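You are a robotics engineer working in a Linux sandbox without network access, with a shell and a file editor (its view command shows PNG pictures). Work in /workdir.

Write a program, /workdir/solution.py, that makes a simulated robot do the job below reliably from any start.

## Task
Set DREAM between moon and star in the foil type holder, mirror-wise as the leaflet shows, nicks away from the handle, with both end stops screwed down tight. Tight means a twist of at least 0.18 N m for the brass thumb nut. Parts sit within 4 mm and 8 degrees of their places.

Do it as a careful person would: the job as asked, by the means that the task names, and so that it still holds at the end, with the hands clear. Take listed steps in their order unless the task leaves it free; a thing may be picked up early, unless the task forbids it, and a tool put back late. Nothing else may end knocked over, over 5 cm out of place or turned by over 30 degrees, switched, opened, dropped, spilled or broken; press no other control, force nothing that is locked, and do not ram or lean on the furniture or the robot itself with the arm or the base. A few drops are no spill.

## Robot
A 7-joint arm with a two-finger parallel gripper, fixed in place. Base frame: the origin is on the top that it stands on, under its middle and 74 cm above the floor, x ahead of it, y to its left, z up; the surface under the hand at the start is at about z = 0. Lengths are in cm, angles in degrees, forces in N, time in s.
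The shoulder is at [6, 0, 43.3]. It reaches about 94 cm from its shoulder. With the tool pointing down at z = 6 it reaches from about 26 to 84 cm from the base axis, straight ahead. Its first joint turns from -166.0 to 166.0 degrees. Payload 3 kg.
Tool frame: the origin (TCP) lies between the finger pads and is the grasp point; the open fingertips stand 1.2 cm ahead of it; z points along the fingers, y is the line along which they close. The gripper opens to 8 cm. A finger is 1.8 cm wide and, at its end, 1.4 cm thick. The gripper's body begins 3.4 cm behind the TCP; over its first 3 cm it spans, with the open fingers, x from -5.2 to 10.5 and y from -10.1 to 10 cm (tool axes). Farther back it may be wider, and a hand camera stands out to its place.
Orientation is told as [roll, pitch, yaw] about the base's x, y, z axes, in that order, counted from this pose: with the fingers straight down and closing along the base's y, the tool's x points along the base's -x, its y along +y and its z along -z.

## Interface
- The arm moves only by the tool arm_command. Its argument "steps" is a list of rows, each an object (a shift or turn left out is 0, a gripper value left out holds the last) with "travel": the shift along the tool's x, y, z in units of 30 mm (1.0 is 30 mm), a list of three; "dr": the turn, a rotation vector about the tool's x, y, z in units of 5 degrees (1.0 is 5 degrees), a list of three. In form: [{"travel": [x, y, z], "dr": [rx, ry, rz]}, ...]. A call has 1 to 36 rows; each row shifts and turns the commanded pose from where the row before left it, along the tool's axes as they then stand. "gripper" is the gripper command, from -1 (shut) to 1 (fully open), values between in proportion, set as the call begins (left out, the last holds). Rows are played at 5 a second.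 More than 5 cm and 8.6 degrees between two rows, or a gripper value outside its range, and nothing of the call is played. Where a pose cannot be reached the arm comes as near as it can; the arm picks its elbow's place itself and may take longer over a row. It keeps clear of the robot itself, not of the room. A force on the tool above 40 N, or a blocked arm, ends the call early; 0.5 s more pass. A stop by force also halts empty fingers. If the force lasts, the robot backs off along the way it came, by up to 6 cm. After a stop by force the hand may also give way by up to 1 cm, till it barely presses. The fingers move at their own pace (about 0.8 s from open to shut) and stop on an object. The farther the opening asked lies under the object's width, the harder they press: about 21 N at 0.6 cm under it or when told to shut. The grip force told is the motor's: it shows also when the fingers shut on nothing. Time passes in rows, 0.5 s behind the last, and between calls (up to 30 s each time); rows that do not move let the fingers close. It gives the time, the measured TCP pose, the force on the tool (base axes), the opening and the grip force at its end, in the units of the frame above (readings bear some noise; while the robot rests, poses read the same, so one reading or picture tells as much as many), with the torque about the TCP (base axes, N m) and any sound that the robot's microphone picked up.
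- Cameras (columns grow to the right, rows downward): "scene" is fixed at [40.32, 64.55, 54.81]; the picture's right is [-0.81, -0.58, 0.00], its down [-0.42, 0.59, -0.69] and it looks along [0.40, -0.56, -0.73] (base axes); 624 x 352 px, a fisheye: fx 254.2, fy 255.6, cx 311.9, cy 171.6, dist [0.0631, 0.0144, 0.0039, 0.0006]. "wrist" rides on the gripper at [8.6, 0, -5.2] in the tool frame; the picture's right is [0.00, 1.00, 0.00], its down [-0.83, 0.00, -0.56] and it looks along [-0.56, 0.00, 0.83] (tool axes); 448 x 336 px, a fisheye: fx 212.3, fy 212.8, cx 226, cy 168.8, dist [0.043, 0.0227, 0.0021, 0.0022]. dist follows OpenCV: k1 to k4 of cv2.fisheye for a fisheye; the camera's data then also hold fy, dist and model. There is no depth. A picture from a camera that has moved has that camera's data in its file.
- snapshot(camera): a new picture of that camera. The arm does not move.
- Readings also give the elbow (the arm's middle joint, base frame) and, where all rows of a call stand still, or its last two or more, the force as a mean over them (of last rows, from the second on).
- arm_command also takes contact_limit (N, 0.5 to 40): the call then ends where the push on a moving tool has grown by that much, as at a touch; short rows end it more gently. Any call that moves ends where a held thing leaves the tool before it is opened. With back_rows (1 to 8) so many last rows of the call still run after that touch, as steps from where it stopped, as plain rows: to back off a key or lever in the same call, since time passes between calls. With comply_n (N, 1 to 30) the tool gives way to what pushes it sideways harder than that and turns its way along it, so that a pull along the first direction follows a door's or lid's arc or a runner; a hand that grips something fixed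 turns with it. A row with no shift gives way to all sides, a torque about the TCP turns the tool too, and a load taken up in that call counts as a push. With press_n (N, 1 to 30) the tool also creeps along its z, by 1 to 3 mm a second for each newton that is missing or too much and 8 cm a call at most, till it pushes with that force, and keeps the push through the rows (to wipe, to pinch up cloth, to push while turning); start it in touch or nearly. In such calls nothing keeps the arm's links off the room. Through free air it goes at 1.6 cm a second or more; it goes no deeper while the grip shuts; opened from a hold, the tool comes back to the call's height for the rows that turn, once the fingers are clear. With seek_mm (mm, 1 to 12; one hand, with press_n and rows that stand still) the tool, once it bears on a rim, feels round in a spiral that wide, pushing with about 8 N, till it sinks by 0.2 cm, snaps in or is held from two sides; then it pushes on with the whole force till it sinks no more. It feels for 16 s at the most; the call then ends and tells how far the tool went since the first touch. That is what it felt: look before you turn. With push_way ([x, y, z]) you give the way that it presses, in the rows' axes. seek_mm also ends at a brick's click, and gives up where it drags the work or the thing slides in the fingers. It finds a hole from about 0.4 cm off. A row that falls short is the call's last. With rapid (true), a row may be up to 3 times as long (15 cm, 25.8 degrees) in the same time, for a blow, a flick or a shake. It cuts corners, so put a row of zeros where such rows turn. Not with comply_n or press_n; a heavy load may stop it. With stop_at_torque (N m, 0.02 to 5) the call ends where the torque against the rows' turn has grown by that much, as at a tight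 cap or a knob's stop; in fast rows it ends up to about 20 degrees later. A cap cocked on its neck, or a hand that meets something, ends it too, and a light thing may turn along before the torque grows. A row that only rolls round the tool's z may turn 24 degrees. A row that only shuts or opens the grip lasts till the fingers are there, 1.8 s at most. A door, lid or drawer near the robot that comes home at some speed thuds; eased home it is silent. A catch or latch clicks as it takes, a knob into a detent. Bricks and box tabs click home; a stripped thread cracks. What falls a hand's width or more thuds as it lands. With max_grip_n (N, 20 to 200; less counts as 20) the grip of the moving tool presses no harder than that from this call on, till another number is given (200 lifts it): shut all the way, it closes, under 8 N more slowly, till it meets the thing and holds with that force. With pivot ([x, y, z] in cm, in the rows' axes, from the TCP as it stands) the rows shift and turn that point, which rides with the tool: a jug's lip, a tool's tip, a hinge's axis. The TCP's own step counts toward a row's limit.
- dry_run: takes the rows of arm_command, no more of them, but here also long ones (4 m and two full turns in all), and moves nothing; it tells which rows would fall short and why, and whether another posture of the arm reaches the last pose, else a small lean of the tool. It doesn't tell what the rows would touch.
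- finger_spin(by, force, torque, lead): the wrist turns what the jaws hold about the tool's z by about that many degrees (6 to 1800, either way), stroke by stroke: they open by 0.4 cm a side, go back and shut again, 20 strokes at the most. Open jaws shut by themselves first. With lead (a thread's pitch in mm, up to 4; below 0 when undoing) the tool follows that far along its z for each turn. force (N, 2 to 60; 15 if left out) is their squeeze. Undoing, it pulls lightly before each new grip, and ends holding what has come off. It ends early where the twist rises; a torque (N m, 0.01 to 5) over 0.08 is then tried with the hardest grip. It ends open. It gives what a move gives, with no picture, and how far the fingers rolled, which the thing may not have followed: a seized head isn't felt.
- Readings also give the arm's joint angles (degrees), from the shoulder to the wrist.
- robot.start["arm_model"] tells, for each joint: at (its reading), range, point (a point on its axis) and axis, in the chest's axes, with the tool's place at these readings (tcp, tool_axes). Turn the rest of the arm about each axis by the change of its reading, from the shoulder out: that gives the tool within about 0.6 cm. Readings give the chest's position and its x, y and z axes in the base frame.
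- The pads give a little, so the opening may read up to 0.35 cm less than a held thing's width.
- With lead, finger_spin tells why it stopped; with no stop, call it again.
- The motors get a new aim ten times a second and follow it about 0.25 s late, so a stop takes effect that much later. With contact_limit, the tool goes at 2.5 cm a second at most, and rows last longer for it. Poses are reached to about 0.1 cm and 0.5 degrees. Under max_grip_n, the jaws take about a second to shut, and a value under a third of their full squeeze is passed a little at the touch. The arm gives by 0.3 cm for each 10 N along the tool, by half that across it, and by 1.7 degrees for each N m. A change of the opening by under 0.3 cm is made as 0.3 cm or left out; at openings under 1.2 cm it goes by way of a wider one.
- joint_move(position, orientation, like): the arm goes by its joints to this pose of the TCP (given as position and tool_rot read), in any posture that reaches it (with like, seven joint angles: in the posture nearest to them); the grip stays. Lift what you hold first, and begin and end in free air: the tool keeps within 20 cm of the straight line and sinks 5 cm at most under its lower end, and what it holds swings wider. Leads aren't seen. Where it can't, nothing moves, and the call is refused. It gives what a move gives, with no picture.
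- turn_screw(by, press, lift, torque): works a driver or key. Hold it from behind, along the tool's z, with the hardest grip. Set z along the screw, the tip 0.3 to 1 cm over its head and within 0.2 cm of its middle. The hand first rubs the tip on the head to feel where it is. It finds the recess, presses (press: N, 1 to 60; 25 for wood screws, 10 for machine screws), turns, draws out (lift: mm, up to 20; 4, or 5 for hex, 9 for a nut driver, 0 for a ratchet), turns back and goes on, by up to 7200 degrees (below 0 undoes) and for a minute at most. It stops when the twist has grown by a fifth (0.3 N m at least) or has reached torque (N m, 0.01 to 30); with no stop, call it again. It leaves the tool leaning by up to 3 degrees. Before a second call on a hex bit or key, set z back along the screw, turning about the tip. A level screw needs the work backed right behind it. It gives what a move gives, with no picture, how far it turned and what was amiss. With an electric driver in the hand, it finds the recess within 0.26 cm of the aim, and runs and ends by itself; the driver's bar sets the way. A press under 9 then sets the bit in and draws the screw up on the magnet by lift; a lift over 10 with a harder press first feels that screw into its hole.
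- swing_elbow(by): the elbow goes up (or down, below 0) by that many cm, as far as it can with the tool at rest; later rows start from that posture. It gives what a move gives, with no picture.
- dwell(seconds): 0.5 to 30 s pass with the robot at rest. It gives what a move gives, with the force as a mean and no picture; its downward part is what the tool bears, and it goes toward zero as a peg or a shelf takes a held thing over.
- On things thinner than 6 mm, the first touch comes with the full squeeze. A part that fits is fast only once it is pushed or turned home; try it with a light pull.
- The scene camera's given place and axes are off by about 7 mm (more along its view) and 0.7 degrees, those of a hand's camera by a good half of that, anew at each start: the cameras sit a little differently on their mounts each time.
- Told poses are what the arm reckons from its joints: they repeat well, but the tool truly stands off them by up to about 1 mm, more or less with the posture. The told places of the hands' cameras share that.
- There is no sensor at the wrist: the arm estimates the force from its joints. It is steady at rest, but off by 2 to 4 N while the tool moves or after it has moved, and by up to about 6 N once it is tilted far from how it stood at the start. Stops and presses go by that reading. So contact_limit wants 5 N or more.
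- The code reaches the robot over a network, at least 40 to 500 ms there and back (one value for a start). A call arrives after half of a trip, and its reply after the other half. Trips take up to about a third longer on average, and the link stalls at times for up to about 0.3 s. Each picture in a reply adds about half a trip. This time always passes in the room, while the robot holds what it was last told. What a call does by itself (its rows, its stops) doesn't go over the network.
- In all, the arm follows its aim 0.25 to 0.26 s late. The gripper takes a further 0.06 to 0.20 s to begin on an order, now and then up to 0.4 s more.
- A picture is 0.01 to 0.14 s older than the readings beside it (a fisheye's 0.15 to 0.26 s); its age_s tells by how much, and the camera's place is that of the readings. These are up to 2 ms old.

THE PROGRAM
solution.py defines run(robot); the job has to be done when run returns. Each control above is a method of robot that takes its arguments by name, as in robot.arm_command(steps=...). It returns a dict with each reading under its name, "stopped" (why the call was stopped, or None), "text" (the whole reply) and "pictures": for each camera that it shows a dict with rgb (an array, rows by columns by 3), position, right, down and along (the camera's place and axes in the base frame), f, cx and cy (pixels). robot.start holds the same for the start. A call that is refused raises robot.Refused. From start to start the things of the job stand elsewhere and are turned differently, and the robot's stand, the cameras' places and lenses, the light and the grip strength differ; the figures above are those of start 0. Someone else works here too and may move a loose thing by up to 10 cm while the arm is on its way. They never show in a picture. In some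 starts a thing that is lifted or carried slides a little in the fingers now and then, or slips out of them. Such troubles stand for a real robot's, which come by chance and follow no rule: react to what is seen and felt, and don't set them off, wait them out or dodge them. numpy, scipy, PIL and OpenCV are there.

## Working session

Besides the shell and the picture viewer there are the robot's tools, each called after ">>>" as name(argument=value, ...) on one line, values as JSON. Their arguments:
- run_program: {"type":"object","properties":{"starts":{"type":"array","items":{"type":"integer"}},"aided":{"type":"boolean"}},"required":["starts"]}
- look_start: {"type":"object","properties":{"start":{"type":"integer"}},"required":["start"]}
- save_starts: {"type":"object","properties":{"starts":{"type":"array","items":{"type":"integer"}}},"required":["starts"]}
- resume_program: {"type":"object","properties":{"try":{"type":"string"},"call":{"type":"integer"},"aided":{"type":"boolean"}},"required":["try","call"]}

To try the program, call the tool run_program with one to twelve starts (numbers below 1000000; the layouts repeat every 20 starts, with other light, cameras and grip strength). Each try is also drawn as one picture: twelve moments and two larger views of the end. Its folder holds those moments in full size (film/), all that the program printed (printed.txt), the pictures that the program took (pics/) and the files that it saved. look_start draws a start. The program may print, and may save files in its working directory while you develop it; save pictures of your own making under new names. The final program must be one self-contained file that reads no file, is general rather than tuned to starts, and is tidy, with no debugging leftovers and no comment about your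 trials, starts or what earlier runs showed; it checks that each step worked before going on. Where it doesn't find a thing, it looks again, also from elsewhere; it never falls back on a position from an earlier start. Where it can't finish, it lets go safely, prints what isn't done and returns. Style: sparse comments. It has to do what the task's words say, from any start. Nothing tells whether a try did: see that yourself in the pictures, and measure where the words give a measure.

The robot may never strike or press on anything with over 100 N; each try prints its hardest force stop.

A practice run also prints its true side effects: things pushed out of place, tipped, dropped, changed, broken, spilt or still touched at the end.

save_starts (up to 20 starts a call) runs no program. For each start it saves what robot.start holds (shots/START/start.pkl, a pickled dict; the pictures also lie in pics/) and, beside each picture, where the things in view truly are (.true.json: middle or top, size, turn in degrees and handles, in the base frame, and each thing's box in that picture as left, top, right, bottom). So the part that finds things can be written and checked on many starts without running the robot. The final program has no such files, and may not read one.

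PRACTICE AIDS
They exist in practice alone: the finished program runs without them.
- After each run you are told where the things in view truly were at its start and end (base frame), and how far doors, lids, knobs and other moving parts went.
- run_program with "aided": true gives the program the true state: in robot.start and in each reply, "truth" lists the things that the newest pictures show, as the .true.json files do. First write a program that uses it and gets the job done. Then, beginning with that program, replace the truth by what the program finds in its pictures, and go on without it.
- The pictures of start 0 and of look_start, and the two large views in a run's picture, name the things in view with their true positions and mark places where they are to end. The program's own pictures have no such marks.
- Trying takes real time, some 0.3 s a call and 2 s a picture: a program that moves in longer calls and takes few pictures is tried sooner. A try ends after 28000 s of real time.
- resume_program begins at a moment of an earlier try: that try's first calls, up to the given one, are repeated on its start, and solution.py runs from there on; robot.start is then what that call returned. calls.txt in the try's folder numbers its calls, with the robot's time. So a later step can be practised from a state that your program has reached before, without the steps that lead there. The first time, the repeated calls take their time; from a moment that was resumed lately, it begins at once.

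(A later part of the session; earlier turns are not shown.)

View /workdir/runs/037_start252/film.png

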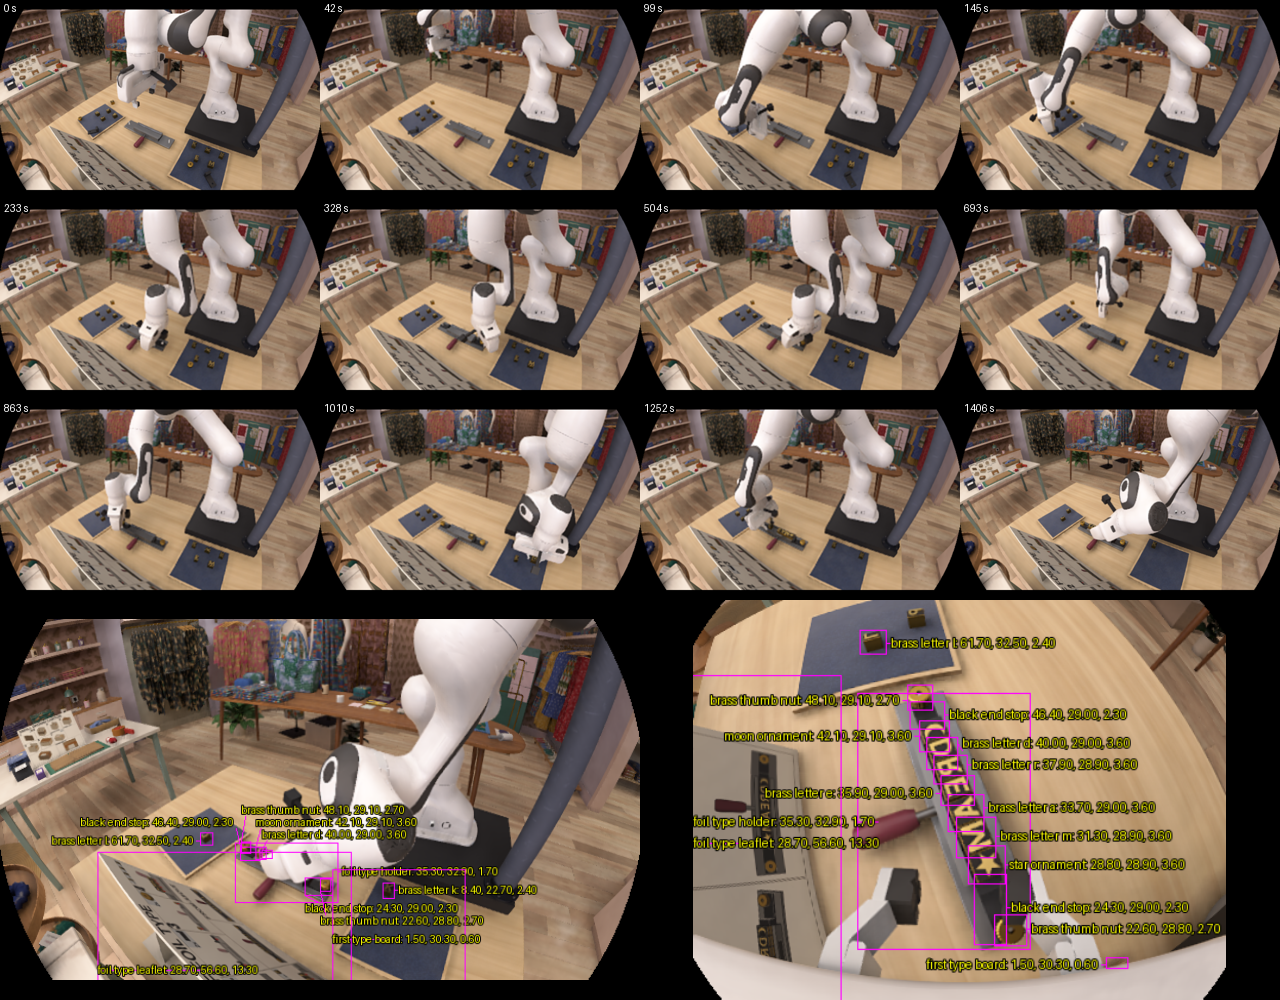

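>>> run_program(starts=[260,261,262,263,264,265,266,267,268,269])

```text
start 260: the program ran to its end; ended at 1673 s after 1191 calls; force stops 0; side effects: none; picture: runs/038_start260/film.png
truly, at the start (base frame, cm): foil type holder middle [33.0, 30.0, 1.7], turned 0.0 degrees; star ornament middle [70.0, 16.2, 1.2], turned -69.0 degrees; brass letter m middle [-0.4, 31.6, 2.4], turned -180.0 degrees; brass letter a middle [57.2, 27.2, 2.4], turned -11.0 degrees; brass letter e middle [6.6, 31.2, 2.4], turned 3.0 degrees; brass letter r middle [-4.2, 25.1, 2.4], turned -9.0 degrees; brass letter d middle [66.7, 32.6, 2.4], turned -170.0 degrees; moon ornament middle [2.8, 24.7, 2.4], turned 84.0 degrees; black end stop middle [-2.7, 42.2, 2.5], turned 45.0 degrees; black end stop middle [60.7, 41.5, 2.5], turned -5.0 degrees; brass thumb nut middle [8.1, 42.7, 2.2], turned 110.0 degrees; brass thumb nut middle [77.5, 27.4, 1.3], turned 82.0 degrees; brass letter l middle [61.2, 33.6, 2.4], turned 178.0 degrees; brass letter p middle [64.1, 26.6, 2.4], turned -8.0 degrees; second type board middle [64.8, 34.1, 0.6], turned -5.0 degrees; foil type leaflet middle [33.0, 60.0, 13.3], turned 0.0 degrees
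truly, at the end (base frame, cm): foil type holder middle [33.6, 30.4, 1.7], turned 0.0 degrees; star ornament middle [27.0, 26.5, 3.6], turned 0.0 degrees; brass letter m middle [29.6, 26.5, 3.6], turned 0.0 degrees; brass letter a middle [32.0, 26.5, 3.6], turned 0.0 degrees; brass letter e middle [34.5, 26.5, 3.6], turned 1.0 degrees; brass letter r middle [36.4, 26.5, 3.6], turned 0.0 degrees; brass letter d middle [38.5, 26.5, 3.6], turned 0.0 degrees; moon ornament middle [40.5, 26.5, 3.6], turned 0.0 degrees; black end stop middle [22.6, 26.6, 2.3], turned 180.0 degrees; black end stop middle [44.7, 26.4, 2.3], turned 0.0 degrees; brass thumb nut middle [20.9, 26.5, 2.7], turned 77.0 degrees; brass thumb nut middle [46.4, 26.5, 2.7], turned -70.0 degrees; brass letter k middle [9.8, 24.3, 2.4], turned -3.0 degrees; brass letter l middle [61.2, 33.6, 2.4], turned 178.0 degrees; first type board middle [3.2, 32.2, 0.6], turned -3.0 degrees; foil type leaflet middle [33.0, 60.0, 13.3], turned 0.0 degrees
Looking again: the A slipped out of the fingers.
Looking again: the E slipped out of the fingers.
Looking again: the E slipped out of the fingers.
Looking again: the E slipped out of the fingers.
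Looking again: the D slipped out of the fingers.
Looking again: the D slipped out of the fingers.
Looking again: the R slipped out of the fingers.
Looking again: the R slipped out of the fingers.

start 261: the program ran to its end; ended at 1290 s after 852 calls; force stops 1, the hardest at 40 N; side effects: none; picture: runs/038_start261/film.png
truly, at the start (base frame, cm): foil type holder middle [18.0, 30.0, 1.7], turned 0.0 degrees; star ornament middle [61.1, 22.9, 1.2], turned 46.0 degrees; brass letter m middle [-15.6, 30.3, 2.4], turned -162.0 degrees; brass letter a middle [41.0, 26.3, 2.4], turned -19.0 degrees; brass letter e middle [-8.9, 32.2, 2.4], turned 21.0 degrees; brass letter r middle [-17.3, 23.0, 2.4], turned 9.0 degrees; brass letter d middle [49.7, 31.3, 2.4], turned -7.0 degrees; moon ornament middle [-10.5, 24.8, 2.4], turned 102.0 degrees; black end stop middle [-18.9, 37.5, 2.5], turned 15.0 degrees; black end stop middle [46.3, 40.0, 2.5], turned -13.0 degrees; brass thumb nut middle [-9.3, 47.6, 1.3], turned -164.0 degrees; brass thumb nut middle [45.3, 47.0, 1.3], turned 169.0 degrees; brass letter p middle [47.8, 24.8, 2.4], turned -16.0 degrees
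truly, at the end (base frame, cm): foil type holder middle [18.2, 30.3, 1.7], turned -1.0 degrees; star ornament middle [11.5, 26.6, 3.6], turned -1.0 degrees; brass letter m middle [14.1, 26.5, 3.6], turned -1.0 degrees; brass letter a middle [16.6, 26.4, 3.6], turned -2.0 degrees; brass letter e middle [18.8, 26.4, 3.6], turned -1.0 degrees; brass letter r middle [20.8, 26.4, 3.6], turned -1.0 degrees; brass letter d middle [22.9, 26.3, 3.6], turned -1.0 degrees; moon ornament middle [25.0, 26.3, 3.6], turned -1.0 degrees; black end stop middle [7.1, 26.6, 2.3], turned 178.0 degrees; black end stop middle [29.2, 26.3, 2.3], turned -1.0 degrees; brass thumb nut middle [5.4, 26.7, 2.7], turned -68.0 degrees; brass thumb nut middle [30.9, 26.1, 2.7], turned -12.0 degrees; brass letter k middle [-3.8, 26.6, 2.4], turned 15.0 degrees; foil type leaflet middle [17.1, 59.0, 13.3], turned 1.0 degrees; brass letter l middle [45.9, 32.1, 2.4], turned 170.0 degrees; first type board middle [-12.5, 32.0, 0.6], turned 15.0 degrees

start 262: the program ran to its end; ended at 1328 s after 924 calls; force stops 0; side effects: none; picture: runs/038_start262/film.png
truly, at the start (base frame, cm): foil type holder middle [33.0, 30.0, 1.7], turned 0.0 degrees; star ornament middle [70.5, 15.5, 1.2], turned 172.0 degrees; brass letter m middle [-1.2, 32.8, 2.4], turned 176.0 degrees; brass letter a middle [62.7, 21.0, 2.4], turned -1.0 degrees; brass letter e middle [5.8, 32.0, 2.4], turned -1.0 degrees; brass letter r middle [-5.4, 26.6, 2.4], turned -13.0 degrees; brass letter d middle [72.6, 28.6, 2.4], turned -79.0 degrees; moon ornament middle [1.5, 25.8, 2.4], turned 80.0 degrees; black end stop middle [-3.1, 39.8, 2.5], turned 86.0 degrees; black end stop middle [64.5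, 35.7, 2.5], turned 80.0 degrees; brass thumb nut middle [-9.5, 42.0, 1.0], turned 93.0 degrees; brass thumb nut middle [63.2, 47.6, 1.0], turned 126.0 degrees; brass letter p middle [69.7, 21.6, 2.4], turned 2.0 degrees
truly, at the end (base frame, cm): foil type holder middle [35.3, 32.7, 1.7], turned 1.0 degrees; star ornament middle [28.8, 28.7, 3.6], turned 1.0 degrees; brass letter m middle [31.4, 28.7, 3.6], turned 1.0 degrees; brass letter a middle [33.8, 28.8, 3.6], turned 3.0 degrees; brass letter e middle [35.9, 28.8, 3.6], turned 1.0 degrees; brass letter r middle [37.8, 28.9, 3.6], turned 1.0 degrees; brass letter d middle [40.1, 28.9, 3.6], turned 2.0 degrees; moon ornament middle [42.3, 28.9, 3.6], turned -1.0 degrees; black end stop middle [24.4, 28.7, 2.3], turned -179.0 degrees; black end stop middle [46.4, 29.0, 2.3], turned 1.0 degrees; brass thumb nut middle [22.6, 28.7, 2.7], turned 64.0 degrees; brass thumb nut middle [48.2, 29.0, 2.7], turned 142.0 degrees; foil type leaflet middle [38.2, 56.6, 13.3], turned -1.0 degrees; first type board middle [2.4, 33.2, 0.6], turned -7.0 degrees; brass letter l middle [65.6, 28.0, 2.4], turned -172.0 degrees; second type board middle [69.0, 29.1, 0.6], turned 5.0 degrees
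Looking again: the A slipped out of the fingers.
Looking again: the E slipped out of the fingers.
Looking again: the R slipped out of the fingers.

start 263: the program ran to its end; ended at 152 s after 63 calls; force stops 4, the hardest at 42 N; side effects: none; picture: runs/038_start263/film.png
truly, at the start (base frame, cm): foil type holder middle [28.0, 30.0, 1.7], turned 0.0 degrees; star ornament middle [44.6, 24.2, 1.2], turned 143.0 degrees; brass letter m middle [-7.6, 30.1, 2.4], turned 177.0 degrees; brass letter a middle [51.4, 23.7, 2.4], turned -6.0 degrees; brass letter e middle [-0.7, 29.4, 2.4], turned 0.0 degrees; brass letter r middle [-11.8, 23.8, 2.4], turned -12.0 degrees; brass letter d middle [61.8, 30.5, 2.4], turned -84.0 degrees; moon ornament middle [-4.8, 23.1, 2.4], turned 81.0 degrees; black end stop middle [-8.1, 38.0, 2.5], turned -6.0 degrees; black end stop middle [50.1, 40.0, 2.5], turned 127.0 degrees; brass thumb nut middle [-12.2, 48.0, 1.0], turned -141.0 degrees; brass thumb nut middle [49.3, 28.4, 2.2], turned 82.0 degrees; foil type leaflet middle [32.1, 58.2, 13.3], turned 3.0 degrees; brass letter l middle [54.8, 30.4, 2.4], turned -177.0 degrees; second type board middle [58.3, 31.3, 0.6], turned 0.0 degrees; brass letter p middle [58.4, 23.8, 2.4], turned -3.0 degrees
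truly, at the end (base frame, cm): foil type holder middle [28.0, 30.0, 1.7], turned 0.0 degrees; star ornament middle [44.6, 24.2, 1.2], turned 143.0 degrees; brass letter m middle [-7.6, 30.1, 2.4], turned 177.0 degrees; brass letter a middle [51.4, 23.7, 2.4], turned -6.0 degrees; brass letter e middle [-0.7, 29.4, 2.4], turned 0.0 degrees; brass letter r middle [-11.8, 23.8, 2.4], turned -12.0 degrees; brass letter d middle [61.8, 30.5, 2.4], turned -84.0 degrees; moon ornament middle [-4.8, 23.1, 2.4], turned 81.0 degrees; black end stop middle [-8.1, 38.0, 2.5], turned -6.0 degrees; black end stop middle [50.1, 40.0, 2.5], turned 127.0 degrees; brass thumb nut middle [49.3, 28.4, 2.2], turned 82.0 degrees; ten dollar note middle [30.0, 85.0, 18.0], its own corners [[26.7, 92.8, 18.0], [26.7, 77.2, 18.0], [33.3, 77.2, 18.0], [33.3, 92.8, 18.0]], 100% lying open; foil type leaflet middle [16.2, 58.1, 13.3], turned 16.0 degrees; banded goose print bed socks middle [16.0, 87.0, 19.8], turned -90.0 degrees; brass letter l middle [54.8, 30.4, 2.4], turned -177.0 degrees; second type board middle [58.3, 31.3, 0.6], turned 0.0 degrees
Not done: stop, stop, nut, nut, star, M, A, E, moon, D, R (the arm stopped in row 3: the force on the tool passed its limit at 40 N (the readings are from after the stop); the commanded pose is now the measured one).

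start 264: the program ran to its end; ended at 1365 s after 867 calls; force stops 0; side effects: none; picture: runs/038_start264/film.png
truly, at the start (base frame, cm): foil type holder middle [18.0, 30.0, 1.7], turned 0.0 degrees; star ornament middle [38.2, 19.6, 1.2], turned 178.0 degrees; brass letter m middle [-15.8, 30.4, 2.4], turned -172.0 degrees; brass letter a middle [43.7, 27.5, 2.4], turned 115.0 degrees; brass letter e middle [-7.8, 33.0, 2.4], turned 59.0 degrees; brass letter r middle [-18.7, 23.4, 2.4], turned -1.0 degrees; brass letter d middle [54.4, 34.1, 2.4], turned -105.0 degrees; moon ornament middle [-11.8, 24.1, 2.4], turned 92.0 degrees; black end stop middle [-19.8, 36.7, 2.5], turned 141.0 degrees; black end stop middle [44.2, 40.0, 2.5], turned 0.0 degrees; brass thumb nut middle [-11.3, 39.0, 2.2], turned 152.0 degrees; brass thumb nut middle [45.2, 47.3, 1.0], turned 9.0 degrees; foil type leaflet middle [13.7, 58.9, 13.3], turned 2.0 degrees; brass letter l middle [45.5, 32.2, 2.4], turned -177.0 degrees; ten dollar note middle [20.0, 85.0, 18.0], its own corners [[16.7, 92.8, 18.0], [16.7, 77.2, 18.0], [23.3, 77.2, 18.0], [23.3, 92.8, 18.0]], 100% lying open; second type board middle [49.0, 33.0, 0.6], turned 0.0 degrees
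truly, at the end (base frame, cm): foil type holder middle [18.1, 30.4, 1.7], turned -1.0 degrees; star ornament middle [11.4, 26.6, 3.6], turned -1.0 degrees; brass letter m middle [14.0, 26.6, 3.6], turned -1.0 degrees; brass letter a middle [16.5, 26.5, 3.6], turned -1.0 degrees; brass letter e middle [18.5, 26.5, 3.6], turned 0.0 degrees; brass letter r middle [20.6, 26.4, 3.6], turned -2.0 degrees; brass letter d middle [22.7, 26.4, 3.6], turned -1.0 degrees; moon ornament middle [24.8, 26.4, 3.6], turned -2.0 degrees; black end stop middle [7.0, 26.7, 2.3], turned 179.0 degrees; black end stop middle [29.1, 26.3, 2.3], turned -1.0 degrees; brass thumb nut middle [5.3, 26.7, 2.7], turned -68.0 degrees; brass thumb nut middle [30.8, 26.2, 2.7], turned -110.0 degrees; brass letter k middle [-4.8, 24.7, 2.4], turned 5.0 degrees; foil type leaflet middle [13.7, 58.9, 13.3], turned 2.0 degrees; brass letter l middle [45.5, 32.2, 2.4], turned -177.0 degrees; first type board middle [-12.4, 31.5, 0.6], turned 5.0 degrees
Looking again: the stop slipped out of the fingers.
Looking again: the nut slipped out of the fingers.
Looking again: the M slipped out of the fingers.

start 265: the program ran to its end; ended at 1355 s after 999 calls; force stops 0; side effects: none; picture: runs/038_start265/film.png
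truly, at the start (base frame, cm): foil type holder middle [-1.4, 33.9, 1.7], turned 45.0 degrees; star ornament middle [23.2, 39.1, 1.2], turned -83.0 degrees; brass letter m middle [-29.1, 9.4, 2.4], turned -128.0 degrees; brass letter a middle [20.6, 45.7, 2.4], turned 41.0 degrees; brass letter e middle [-24.5, 14.7, 2.4], turned 55.0 degrees; brass letter r middle [-26.4, 2.4, 2.4], turned 43.0 degrees; brass letter d middle [22.9, 58.0, 2.4], turned -37.0 degrees; black end stop middle [-37.0, 11.2, 2.5], turned 179.0 degrees; black end stop middle [11.6, 57.3, 2.5], turned 47.0 degrees; brass thumb nut middle [-35.4, 24.0, 1.3], turned -130.0 degrees; brass thumb nut middle [2.7, 64.6, 1.0], turned -14.0 degrees; brass letter p middle [25.4, 50.8, 2.4], turned 44.0 degrees; brass letter l middle [18.1, 52.9, 2.4], turned -130.0 degrees; second type board middle [20.0, 56.0, 0.6], turned 47.0 degrees
truly, at the end (base frame, cm): foil type holder middle [-1.1, 39.6, 1.7], turned 13.0 degrees; star ornament middle [23.2, 39.1, 1.2], turned -83.0 degrees; brass letter m middle [-29.1, 9.4, 2.4], turned -128.0 degrees; brass letter a middle [20.6, 45.7, 2.4], turned 41.0 degrees; brass letter e middle [-24.5, 14.7, 2.4], turned 55.0 degrees; brass letter r middle [-26.4, 2.4, 2.4], turned 43.0 degrees; brass letter d middle [22.9, 58.0, 2.4], turned -37.0 degrees; black end stop middle [2.9, 48.9, 1.3], turned -90.0 degrees; black end stop middle [10.5, 38.4, 2.3], turned 13.0 degrees; brass thumb nut middle [-35.4, 24.0, 1.3], turned -130.0 degrees; brass thumb nut middle [2.7, 64.6, 1.0], turned -14.0 degrees; brass letter l middle [18.1, 52.9, 2.4], turned -130.0 degrees; second type board middle [20.0, 56.0, 0.6], turned 47.0 degrees; foil type leaflet middle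 [-21.0, 53.6, 13.3], turned 45.0 degrees; brass letter p middle [25.4, 50.8, 2.4], turned 44.0 degrees; brass letter k middle [-17.1, 12.9, 2.4], turned 49.0 degrees
Looking again: the stop slipped out of the fingers.
Looking again: the stop slipped out of the fingers.
Not done: stop, nut, nut, star, M, A, E, moon, D, R (the arm stopped in row 4: the held thing left the tool; the commanded pose is now the measured one).

start 266: the program ran to its end; ended at 1395 s after 882 calls; force stops 0; side effects: none; picture: runs/038_start266/film.png
truly, at the start (base frame, cm): foil type holder middle [28.0, 30.0, 1.7], turned 0.0 degrees; star ornament middle [54.5, 16.5, 1.2], turned -59.0 degrees; brass letter m middle [-7.8, 29.7, 2.4], turned -27.0 degrees; brass letter a middle [58.8, 24.1, 2.4], turned 147.0 degrees; brass letter e middle [-2.5, 28.8, 2.4], turned -1.0 degrees; brass letter r middle [-13.8, 23.5, 2.4], turned -13.0 degrees; brass letter d middle [65.0, 31.0, 2.4], turned -80.0 degrees; moon ornament middle [-6.8, 22.6, 2.4], turned 80.0 degrees; black end stop middle [-9.2, 39.7, 2.5], turned 139.0 degrees; black end stop middle [59.2, 39.2, 2.5], turned 1.0 degrees; brass thumb nut middle [-3.0, 35.1, 2.2], turned -26.0 degrees; brass thumb nut middle [56.5, 30.3, 2.2], turned -158.0 degrees
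truly, at the end (base frame, cm): foil type holder middle [28.3, 30.5, 1.7], turned 1.0 degrees; star ornament middle [21.7, 26.5, 3.6], turned 1.0 degrees; brass letter m middle [24.3, 26.6, 3.6], turned 1.0 degrees; brass letter a middle [26.9, 26.7, 3.6], turned 1.0 degrees; brass letter e middle [28.9, 26.7, 3.6], turned 1.0 degrees; brass letter r middle [30.8, 26.7, 3.6], turned 1.0 degrees; brass letter d middle [33.0, 26.8, 3.6], turned 1.0 degrees; moon ornament middle [35.1, 26.8, 3.6], turned 1.0 degrees; black end stop middle [17.3, 26.5, 2.3], turned -179.0 degrees; black end stop middle [39.4, 26.8, 2.3], turned 1.0 degrees; brass thumb nut middle [15.6, 26.4, 2.7], turned 19.0 degrees; brass thumb nut middle [41.1, 26.9, 2.7], turned -23.0 degrees; foil type leaflet middle [27.1, 56.9, 13.3], turned 1.0 degrees; brass letter k middle [0.1, 21.7, 2.4], turned -7.0 degrees; brass letter l middle [60.7, 31.5, 2.4], turned -176.0 degrees; brass letter p middle [64.3, 24.9, 2.4], turned -2.0 degrees
Looking again: the stop slipped out of the fingers.

start 267: the program ran to its end; ended at 1069 s after 709 calls; force stops 0; side effects: none; picture: runs/038_start267/film.png
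truly, at the start (base frame, cm): foil type holder middle [43.0, 30.0, 1.7], turned 0.0 degrees; star ornament middle [79.6, 15.5, 1.2], turned -154.0 degrees; brass letter m middle [8.9, 30.4, 2.4], turned 178.0 degrees; brass letter a middle [68.2, 25.0, 2.4], turned 2.0 degrees; brass letter e middle [15.9, 29.8, 2.4], turned 1.0 degrees; brass letter r middle [4.9, 24.0, 2.4], turned -11.0 degrees; brass letter d middle [77.6, 33.1, 2.4], turned -76.0 degrees; moon ornament middle [11.8, 23.4, 2.4], turned 82.0 degrees; black end stop middle [8.2, 38.3, 2.5], turned -5.0 degrees; black end stop middle [65.4, 40.2, 2.5], turned -141.0 degrees; brass thumb nut middle [1.0, 45.1, 1.0], turned -147.0 degrees; brass thumb nut middle [76.6, 44.8, 2.2], turned 150.0 degrees; first type board middle [12.4, 30.9, 0.6], turned -5.0 degrees; dollar coin middle [18.0, 79.0, 18.1], turned -90.0 degrees; brass letter k middle [18.8, 22.9, 2.4], turned -5.0 degrees; foil type leaflet middle [41.9, 60.1, 13.3], turned 1.0 degrees
truly, at the end (base frame, cm): foil type holder middle [42.9, 30.0, 1.7], turned 0.0 degrees; star ornament middle [36.3, 26.1, 3.6], turned 0.0 degrees; brass letter m middle [38.9, 26.1, 3.6], turned 0.0 degrees; brass letter a middle [41.5, 26.1, 3.6], turned 0.0 degrees; brass letter e middle [43.5, 26.0, 3.6], turned 0.0 degrees; brass letter r middle [45.5, 26.1, 3.6], turned 0.0 degrees; brass letter d middle [47.7, 26.1, 3.6], turned 0.0 degrees; moon ornament middle [49.8, 26.1, 3.6], turned 0.0 degrees; black end stop middle [31.9, 26.1, 2.3], turned 180.0 degrees; black end stop middle [54.0, 26.1, 2.3], turned 0.0 degrees; brass thumb nut middle [30.2, 26.1, 2.7], turned 83.0 degrees; brass thumb nut middle [55.7, 26.1, 2.7], turned 55.0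 degrees; brass letter k middle [18.8, 22.9, 2.4], turned -5.0 degrees; first type board middle [12.4, 30.9, 0.6], turned -5.0 degrees; foil type leaflet middle [41.9, 60.1, 13.3], turned 1.0 degrees; brass letter l middle [70.7, 32.1, 2.4], turned -169.0 degrees

start 268: the program ran to its end; ended at 1319 s after 871 calls; force stops 1, the hardest at 40 N; side effects: none; picture: runs/038_start268/film.png
truly, at the start (base frame, cm): foil type holder middle [33.0, 30.0, 1.7], turned 0.0 degrees; star ornament middle [63.2, 17.3, 1.2], turned -87.0 degrees; brass letter m middle [-3.2, 30.7, 2.4], turned 179.0 degrees; brass letter a middle [57.0, 25.5, 2.4], turned -6.0 degrees; brass letter e middle [2.4, 31.2, 2.4], turned -104.0 degrees; brass letter r middle [-7.1, 24.3, 2.4], turned -10.0 degrees; brass letter d middle [67.5, 32.2, 2.4], turned -84.0 degrees; moon ornament middle [-0.1, 23.8, 2.4], turned 83.0 degrees; black end stop middle [-6.1, 40.1, 2.5], turned 114.0 degrees; black end stop middle [59.2, 40.0, 2.5], turned 0.0 degrees; brass thumb nut middle [-2.6, 48.5, 1.0], turned -154.0 degrees; brass thumb nut middle [77.8, 43.7, 1.0], turned -71.0 degrees; foil type leaflet middle [36.2, 60.0, 13.3], turned 0.0 degrees; brass letter l middle [60.5, 32.2, 2.4], turned -177.0 degrees; ten dollar note middle [35.0, 85.0, 18.0], its own corners [[31.7, 92.8, 18.0], [31.7, 77.2, 18.0], [38.3, 77.2, 18.0], [38.3, 92.8, 18.0]], 100% lying open; brass letter k middle [6.9, 23.4, 2.4], turned -4.0 degrees
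truly, at the end (base frame, cm): foil type holder middle [33.2, 29.9, 1.7], turned 0.0 degrees; star ornament middle [26.5, 26.0, 3.6], turned 0.0 degrees; brass letter m middle [29.0, 26.1, 3.6], turned 0.0 degrees; brass letter a middle [31.5, 26.0, 3.6], turned 0.0 degrees; brass letter e middle [33.7, 26.0, 3.6], turned 0.0 degrees; brass letter r middle [35.6, 26.0, 3.6], turned 0.0 degrees; brass letter d middle [37.8, 25.9, 3.6], turned 0.0 degrees; moon ornament middle [40.0, 25.9, 3.6], turned 0.0 degrees; black end stop middle [22.1, 26.0, 2.3], turned 180.0 degrees; black end stop middle [44.1, 25.9, 2.3], turned 0.0 degrees; brass thumb nut middle [20.4, 26.1, 2.7], turned 153.0 degrees; brass thumb nut middle [45.9, 25.9, 2.7], turned 133.0 degrees; brass letter l middle [60.5, 32.2, 2.4], turned -177.0 degrees; brass letter k middle [6.9, 23.4, 2.4], turned -4.0 degrees; brass letter p middle [64.0, 25.5, 2.4], turned -3.0 degrees; second type board middle [64.0, 33.0, 0.6], turned 0.0 degrees
Looking again: the stop slipped out of the fingers.
Looking again: the stop slipped out of the fingers.
Looking again: the E slipped out of the fingers.
Looking again: the D slipped out of the fingers.

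start 269: the program ran to its end; ended at 1230 s after 770 calls; force stops 0; side effects: none; picture: runs/038_start269/film.png
truly, at the start (base frame, cm): foil type holder middle [33.0, 30.0, 1.7], turned 0.0 degrees; star ornament middle [56.0, 19.1, 1.2], turned -33.0 degrees; brass letter m middle [-3.6, 32.9, 2.4], turned -179.0 degrees; brass letter a middle [57.7, 26.0, 2.4], turned -9.0 degrees; brass letter e middle [3.4, 32.7, 2.4], turned 4.0 degrees; brass letter r middle [-7.3, 26.3, 2.4], turned -8.0 degrees; brass letter d middle [68.5, 32.2, 2.4], turned -87.0 degrees; moon ornament middle [-0.3, 26.1, 2.4], turned 85.0 degrees; black end stop middle [-7.2, 41.7, 2.5], turned -174.0 degrees; black end stop middle [60.6, 40.4, 2.5], turned -3.0 degrees; brass thumb nut middle [3.4, 40.9, 2.2], turned 64.0 degrees; brass thumb nut middle [76.4, 36.7, 2.2], turned 15.0 degrees; foil type leaflet middle [32.4, 59.1, 13.3], turned 3.0 degrees; first type board middle [-0.1, 33.6, 0.6], turned -2.0 degrees; brass letter k middle [6.7, 25.9, 2.4], turned -2.0 degrees; banded goose print bed socks middle [21.0, 87.0, 19.8], turned -90.0 degrees
truly, at the end (base frame, cm): foil type holder middle [33.1, 30.2, 1.7], turned 0.0 degrees; star ornament middle [26.5, 26.4, 3.6], turned 0.0 degrees; brass letter m middle [29.0, 26.3, 3.6], turned 0.0 degrees; brass letter a middle [31.5, 26.4, 3.6], turned 0.0 degrees; brass letter e middle [33.7, 26.4, 3.6], turned 0.0 degrees; brass letter r middle [35.7, 26.3, 3.6], turned 0.0 degrees; brass letter d middle [37.9, 26.3, 3.6], turned 0.0 degrees; moon ornament middle [39.9, 26.3, 3.6], turned -1.0 degrees; black end stop middle [22.1, 26.4, 2.3], turned 180.0 degrees; black end stop middle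 [44.2, 26.2, 2.3], turned 1.0 degrees; brass thumb nut middle [20.4, 26.4, 2.7], turned 141.0 degrees; brass thumb nut middle [45.9, 26.2, 2.7], turned 109.0 degrees; brass letter k middle [6.7, 25.9, 2.4], turned -2.0 degrees; brass letter l middle [61.5, 32.5, 2.4], turned -180.0 degrees; foil type leaflet middle [32.4, 59.1, 13.3], turned 3.0 degrees; brass letter p middle [64.7, 25.6, 2.4], turned -6.0 degrees
```

```bash
cd /workdir; cat dev/rect.py | head -24; grep -n "leaflet" src/e_scene.py src/c_kit.py; awk '{printf "%s:%s:%s ", $1,$2,substr($4,1,3)}' runs/038_start263/calls.txt
```

```text
exec(open('/workdir/dev/lib.py').read())
import json,os
def pics(run):
    lens=Lens(); V={}
    for f in glob.glob(f'/workdir/runs/{run}/pics/*_wrist.json'):
        c=json.load(open(f)); n=int(os.path.basename(f).split('_')[0])
        V[n]=c,f[:-4]+'png'
    def get(n):
        c,p=V[n]; c=dict(c,rgb=cv2.imread(p)[...,::-1].copy())
        told=pose(c['position'],np.column_stack([c[k] for k in('right','down','along')]))
        return View(c,told@inv(MOUNT),8 if n<45 else 3,lens)
    ks=sorted(V); lens.learn([get(n) for n in ks[1:11]])
    return ks,get,lens
if __name__=='__main__' and len(sys.argv)>1:
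    ks,get,lens=pics(sys.argv[1]); a,b=map(int,sys.argv[2:4]); c=np.array(eval(sys.argv[4]),float); ims=[]
    for n in ks:
        if a<=n<=b:
            v=get(n)
            if norm(v.eye-c)<22 and unit(v.eye-c)[2]>0.86 and v.frames(v.project(c[None]))[0]:
                P=lattice(5.5,2.2,0.05)[::-1]+c
                ims.append(label(np.ascontiguousarray(np.uint8(255*(sample(v.rgb,v.project(P))/255.)**.7)[...,::-1]),n))
    print(len(ims)); ims=ims[:30]; ims+=[ims[0]*0]*(-len(ims)%5)
    cv2.imwrite('/workdir/v/a.png',np.vstack([np.hstack(ims[i:i+5]) for i in range(0,len(ims),5)]))
src/e_scene.py:71:def find_leaflet(views):
src/e_scene.py:80:            T, _ = fit(SHAPES["leaflet"], T, views, reach=(16, 14, 12, 10, 8, 6, 4, 3))
src/e_scene.py:81:            yield Thing("leaflet", T, views)
src/e_scene.py:202:        return [t for t in self.things if t.kind not in ("holder", "board", "leaflet")]
src/e_scene.py:236:        open_ = spread(view.sees(ends, grow=0.3) & (rays[:, 2] < -0.2)) & ~covered("leaflet", 0.8)
src/e_scene.py:267:        for kind, find, count in (("board", find_boards, 2), ("holder", find_holder, 1), ("leaflet", find_leaflet, 1)):
src/e_scene.py:294:        if len(views) < (4 if thing.kind == "leaflet" else 1):
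src/e_scene.py:313:        for leaflet in self.all("leaflet"):
src/e_scene.py:314:            score[apply(inv(leaflet.T), GRID)[..., 1] > 6] = -1
src/c_kit.py:57:SHAPES["leaflet"] = Shape([], [(both_sides([(21, 5.7), (21, -9.5)]), [26.4, 0, 0, 26.4], 1)], step=2.0, channel=WARMER,
1:1.2:arm 2:2.2:arm 3:2.3:dry 4:6.0:arm 5:6.1:sna 6:6.2:dry 7:8.4:arm 8:8.4:sna 9:8.6:dry 10:10.7:arm 11:10.8:sna 12:10.9:dry 13:13.1:arm 14:13.1:sna 15:13.2:dry 16:16.3:arm 17:16.4:sna 18:16.5:dry 19:19.0:arm 20:19.1:sna 21:19.2:dry 22:22.2:arm 23:22.2:sna 24:22.3:dry 25:25.3:arm 26:25.4:sna 27:25.5:dry 28:27.9:arm 29:27.9:sna 30:28.0:dry 31:30.2:arm 32:30.2:sna 33:42.4:dry 34:46.0:arm 35:46.0:sna 36:57.8:dry 37:60.6:arm 38:60.6:sna 39:67.0:dry 40:69.8:arm 41:69.8:sna 42:75.8:dry 43:79.1:arm 44:79.2:sna 45:92.1:dry 46:99.9:arm 47:100.8:arm 48:100.9:sna 49:113.5:dry 50:119.2:arm 51:119.5:dry 52:121.8:arm 53:121.9:sna 54:133.9:dry 55:140.2:arm 56:140.3:sna 57:144.4:dry 58:145.9:arm 59:146.2:dry 60:147.2:arm 61:147.4:dry 62:148.4:arm 63:151.5:arm 
```

View /workdir/runs/038_start263/film.png

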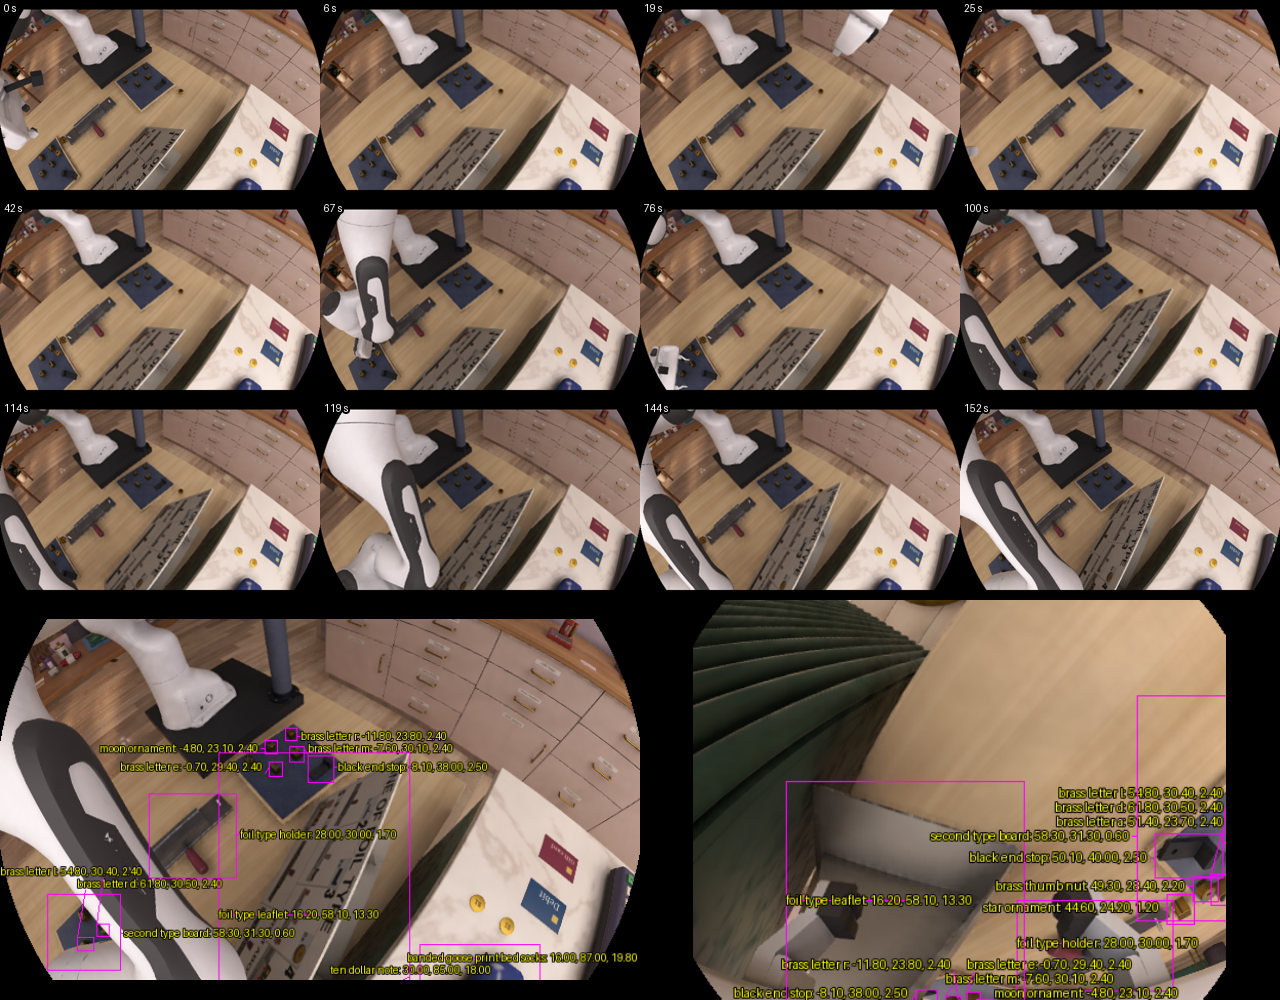

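```bash
cd /workdir && sed -n 1,83p src/e_scene.py; sed -n 258,322p src/e_scene.py; sed -n 55,60p src/c_kit.py
```

```text
# ---------------------------------------------------------------- finding things

CELL = 0.5
GRID = lattice(85, 57, CELL) + (20, 27, 0)


def step_at(values, level, width):
    return np.clip((values - level) / width, -1, 1)


def mosaic(views, height, layer, solids=()):
    """The mean of a layer of the views over the bench at that height, and where it was seen."""
    P = (GRID + np.multiply.outer(height, Z)).reshape(-1, 3)
    total, weight = 0.0, np.zeros(len(P))
    for view in views:
        d = view.eye - P
        far = norm(d, axis=1)
        w = np.clip(d[:, 2] / far - 0.52, 0, 0.2) / far ** 2
        w[w > 0] *= view.sees(P[w > 0], solids, 0.4)
        image = np.atleast_3d(layer(view)).astype(np.float32)
        values = np.zeros((len(P), image.shape[2]))
        values[w > 0] = sample(image, view.project(P[w > 0]))
        total, weight = total + values * w[:, None], weight + w
    mean = (total / (weight[:, None] + 3e-6)).reshape(*GRID.shape[:2], -1)
    return np.float32(mean.transpose(2, 0, 1)), weight.reshape(GRID.shape[:2]) > 2e-5


def best_places(layers, yaws, count):
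    """Poses at which weighted rectangles agree best with maps of the bench."""
    P = lattice(*[max(np.abs([r[:2] for _, rects in layers for r in rects]).max() * 1.3, 18)] * 2, CELL)
    best, best_yaw = np.full(GRID.shape[:2], -np.inf), np.zeros(GRID.shape[:2])
    for yaw in yaws:
        x, y, _ = (P @ turn(Z * yaw)).transpose(2, 0, 1)
        kernels = [sum(w * ((x > xs[0]) & (x < xs[1]) & (y > ys[0]) & (y < ys[1])) for xs, ys, w in rects)
                   for _, rects in layers]
        score = sum(cv2.filter2D(image, -1, np.float32(kernel), borderType=cv2.BORDER_CONSTANT)
                    for (image, _), kernel in zip(layers, kernels)) / np.abs(kernels).sum()
        best_yaw[score > best] = yaw
        best = np.maximum(best, score)
    for _ in range(count):
        at = np.unravel_index(best.argmax(), best.shape)
        yield best[at], flat(*GRID[at], best_yaw[at])
        best[norm(GRID - GRID[at], axis=-1) < 18] = -np.inf


def find_boards(views):
    (felt,), _ = mosaic(views, BOARD_TOP, lambda v: step_at(-v.warmth, 0.4, 0.08))
    rects = [((-10.6, 10.6), (-11.1, 11.1), 2.5), ((-12, 12), (-12.5, 12.5), -1.5)]
    for score, T in best_places([(felt, rects)], range(0, 90, 3), 3):
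        T, found = max((fit(SHAPES["board"], T @ flat(0, 0, 0, yaw), views, reach=(10, 6, 4, 3)) for yaw in (0, 90)),
                       key=lambda result: result[1])
        LOG('board?', score, found, T)  #D
        if score > 0.3 and found > 0.2:
            yield Thing("board", T, views)


def find_holder(views):
    def layer(v):
        steel = step_at(-np.abs(v.warmth + 0.36), -0.12, 0.05)
        return np.dstack([steel, step_at(v.lens.wood[1] - v.tint[..., 1], 0.2, 0.06)])

    (steel, red), _ = mosaic(views, 1.6, layer)
    layers = [(steel, [((-14.4, 14.4), (-3.2, 3.2), 2), ((-16, 16), (-5.2, 5.2), -1)]),
              (red, [((-1.1, 1.1), (5.2, 10.6), 12), ((-3, 3), (4, 12.5), -2)])]
    for score, T in best_places(layers, range(0, 360, 4), 1):
        if score > 0.5:
            T, _ = fit(SHAPES["holder"], T, views, reach=(10, 6, 4, 3))
            yield Thing("holder", T, views)


def find_leaflet(views):
    layers = []
    for z in (0.5, 5, 10):
        (paper,), _ = mosaic(views, z, lambda v: step_at(-np.abs(v.warmth + 0.2), -0.14, 0.04))
        y = z * 0.51 - 9.65
        layers.append((paper, [((-21, 21), (y, y + 8), 2), ((-25, 25), (y - 4, y + 8), -1)] if z < 1 else
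                       [((-21, 21), (y, y + 2), 1)]))
    for score, T in best_places(layers, range(0, 360, 4), 1):
        if score > 0.4:
            T, _ = fit(SHAPES["leaflet"], T, views, reach=(16, 14, 12, 10, 8, 6, 4, 3))
            yield Thing("leaflet", T, views)


                flank = spread(wall.hides(eye, ends, 0.3))
                odd[flank] = np.minimum(odd[flank], 0)
        view.odd = np.float32(odd * open_)

    def take_in(self, views):
        """Brings what is known of the things in line with fresh views."""
        if self.lens.wood is None:
            self.lens.learn(views)
            adjust(self.lens, [*find_boards(views), *find_holder(views)], (9, 7, 5, 4))
        for kind, find, count in (("board", find_boards, 2), ("holder", find_holder, 1), ("leaflet", find_leaflet, 1)):
            lost = [t for t in self.all(kind) if not self.still_there(t, views)]
            if lost or len(self.all(kind)) < count:
                for new in find(views):
                    kept = [t for t in self.all(kind) if t not in lost]
                    if lost and all(norm(t.place - new.place) > 15 for t in kept):
                        old = min(lost, key=lambda t: norm(t.place - new.place))
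                        lost.remove(old)
                        old.views = new.views
                        self.put(old, new.T)
                    elif len(kept + lost) < count and all(norm(t.place - new.place) > 15 for t in kept):
                        self.things.append(new)
        if not self.parts:
            adjust(self.lens, self.all("board", "holder"), (5, 4, 3, 2))
        for view in views:
            self.mark_odd(view)
        self.find_spots(views)

    def put(self, thing, T):
        thing.T = T
        if thing is self.holder:
            for part in self.seated:
                part.T = T @ part.seat

    def still_there(self, thing, views):
        P = apply(thing.T, thing.shape.skin[::7])
        views = [v for v in views if v.sees(P).mean() > 0.6 and norm(v.eye - thing.place) < 50]
        if len(views) < (4 if thing.kind == "leaflet" else 1):
            return True
        T, found = fit(thing.shape, thing.T, views, reach=(4, 2), solids=self.solids(thing))
        return found > 0.3 and apart(T, thing.T)[0] < 0.5

    def find_spots(self, views):
        """Drops the parts that are gone, and adds what stands out from the ground as a part of unknown kind."""
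        ground = self.ground(GRID)
        (odd, warm), seen = mosaic(views, ground + 1, lambda v: np.dstack([v.odd, (v.odd > 0) * step_at(v.warmth, -0.22, 0.1)]),
                                   [s for part in self.seated if part.kind != "stop" for s in part.solids])
        odd, warm = (cv2.blur(image, (3, 3)) for image in (odd, warm))
        for part in self.parts:
            near = norm(GRID - part.place * (1, 1, 0), axis=-1) < 0.8
            if part.seat is None and near.any() and seen[near].all() and odd[near].max() < -0.3:
                self.things.remove(part)
        score = odd - 2 * np.maximum(cv2.blur(odd, (25, 25)), 0)
        kit = [s.distance(GRID) for t in self.all("board", "holder") for s in t.solids[:1]]
        score[np.min(kit + [np.full(score.shape, 99)], 0) > 24] = -1
        score[STAND[1].distance(GRID) < 2.8] = -1
        for leaflet in self.all("leaflet"):
            score[apply(inv(leaflet.T), GRID)[..., 1] > 6] = -1
        for part in self.parts:
            covered = np.min([s.distance(GRID + Z * s.T[2, 3]) for s in part.solids], 0) < 0.9
            score[covered & ((warm < 0.3) | (part.kind != "stop"))] = -1
        while score.max() > 0.2:
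            at = np.unravel_index(score.argmax(), score.shape)
            kind, radius = ("brass", 1.7) if warm[at] > -0.1 else ("black", 4.2)
            mass, centre = np.maximum(score, 0) * ((warm > -0.1) == (kind == "brass")), GRID[at]
            for _ in range(3):
SHAPES["board"] = Shape([], [(both_sides([(10.62, 11.12), (10.62, -11.12)]), BOARD_TOP, 1)], step=0.8,
                        plain=[box((-11.5, 11.5), (-12, 12), (0, BOARD_TOP))])
SHAPES["leaflet"] = Shape([], [(both_sides([(21, 5.7), (21, -9.5)]), [26.4, 0, 0, 26.4], 1)], step=2.0, channel=WARMER,
                          plain=[Solid(pose((0, -1.6, 13.0), turn(X * -30)), (21, 0.3, 15.25)),
                                 box((-20, 20), (4, 9.7), (0, 22))])
SHAPES["brass"] = Shape([box((-1.15, 1.15), (-1.15, 1.15), (-1.15, 1.15))])
```

```bash
cd /workdir && grep -n "def learn" -A22 src/b_view.py; grep -n "tint\b\|warmth" src/b_view.py | head; head -c 600 tab.txt; echo; ls -d runs/0{26,27,28,31,32,34,37,38}_* | wc -l; ls runs/031_start221/pics | head -8 | tr '\n' ' '; df -h /workdir | tail -1; ls shots | head -30 | tr '\n' ' '
```

```text
29:    def learn(self, views):
30-        tints = np.vstack([v.tint[:200:3, 40:-40:3].reshape(-1, 3) for v in views])
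31-        counts, levels = np.histogram(tints[:, 0], np.arange(0.1, 1.0, 0.01))
32-        level = levels[ndimage.gaussian_filter1d(counts.astype(float), 2).argmax()]
33-        self.wood = np.median(tints[np.abs(tints[:, 0] - level) < 0.05], 0)
34-        self.fingers = copy.copy(views[0])
35-        self.fingers.tone, self.fingers.robot = np.median([v.tone for v in views], 0), []
36-        self.fix = pose(self.find_fingers(self.fingers))
37-
38-    @staticmethod
39-    def find_fingers(view):
40-        """The shift of the camera that brings the fingertips onto their dark outline in the view."""
41-        P, D, _ = Fingertips().edges(inv(view.told) @ view.tool, None)
42-        across = unit(view.pixels(P + 0.01 * D) - view.pixels(P))[:, ::-1] * (2.5, -2.5)
43-        light = cv2.GaussianBlur(view.tone.mean(-1), (0, 0), 1.2)
44-        shifts = (lattice(1.3, 1.3, 0.08)[:, :, None] + np.arange(-3.6, 3.6, 0.15)[:, None] * Z).reshape(-1, 1, 3)
45-        uv = view.pixels(P - shifts)
46-        rise = sample(light, uv + across) - sample(light, uv - across)
47-        return shifts[np.minimum(rise, 0.8).mean(1).argmax(), 0]
48-
49-
50-class View:
51-    def __init__(self, picture, tool, opening, lens):
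23:    """What the hand camera's pictures share: how it truly sits on its mount, and the tint of the bench."""
30:        tints = np.vstack([v.tint[:200:3, 40:-40:3].reshape(-1, 3) for v in views])
60:        self.tint = soft @ np.float32([[1, -0.5, 0], [0, 1, 1], [-1, -0.5, 0]])
78:    def warmth(self):
80:        return self.tint[..., 0] - self.lens.wood[0]
== 0 [14.91, 49.4, 30.69] [0.0, 0.0, -0.1] [79.3, 2.6, 0.5, 135.6, -0.1, 41.9, 79.9] scene [40.32 64.55 54.81] [ 0.3998 -0.5592 -0.7263] wf 212.3 (336, 448, 3) [-0.0, 0.01, 43.31]
    black end stop       (-2.7, 42.2, 2.5) [6.4, 2.5, 2.6] 45.0 0 
    black end stop       (60.7, 41.5, 2.5) [6.4, 2.5, 2.6] -5.0 0 
    brass letter a       (57.2, 27.2, 2.4) [2.3, 2.5, 2.3] -11.0 0 
    brass letter d       (66.7, 32.6, 2.4) [2.2, 2.5, 2.3] -170.0 0 
    brass letter e       (6.6, 31.2, 2.4) [1.8, 2.5, 2.3] 3.0 0 
    brass letter k       (9.8, 24.3, 2.4) [2.0, 2.5, 2.3] -3.0 0 
    brass letter m
70
000_scene.json 000_scene.png 000_wrist.json 000_wrist.png 006_wrist.json 006_wrist.png 009_wrist.json 009_wrist.png /dev/vda        252G   11G   71G  14% /
0 1 10 11 12 13 14 15 16 17 18 19 2 3 4 5 6 7 8 9 
```

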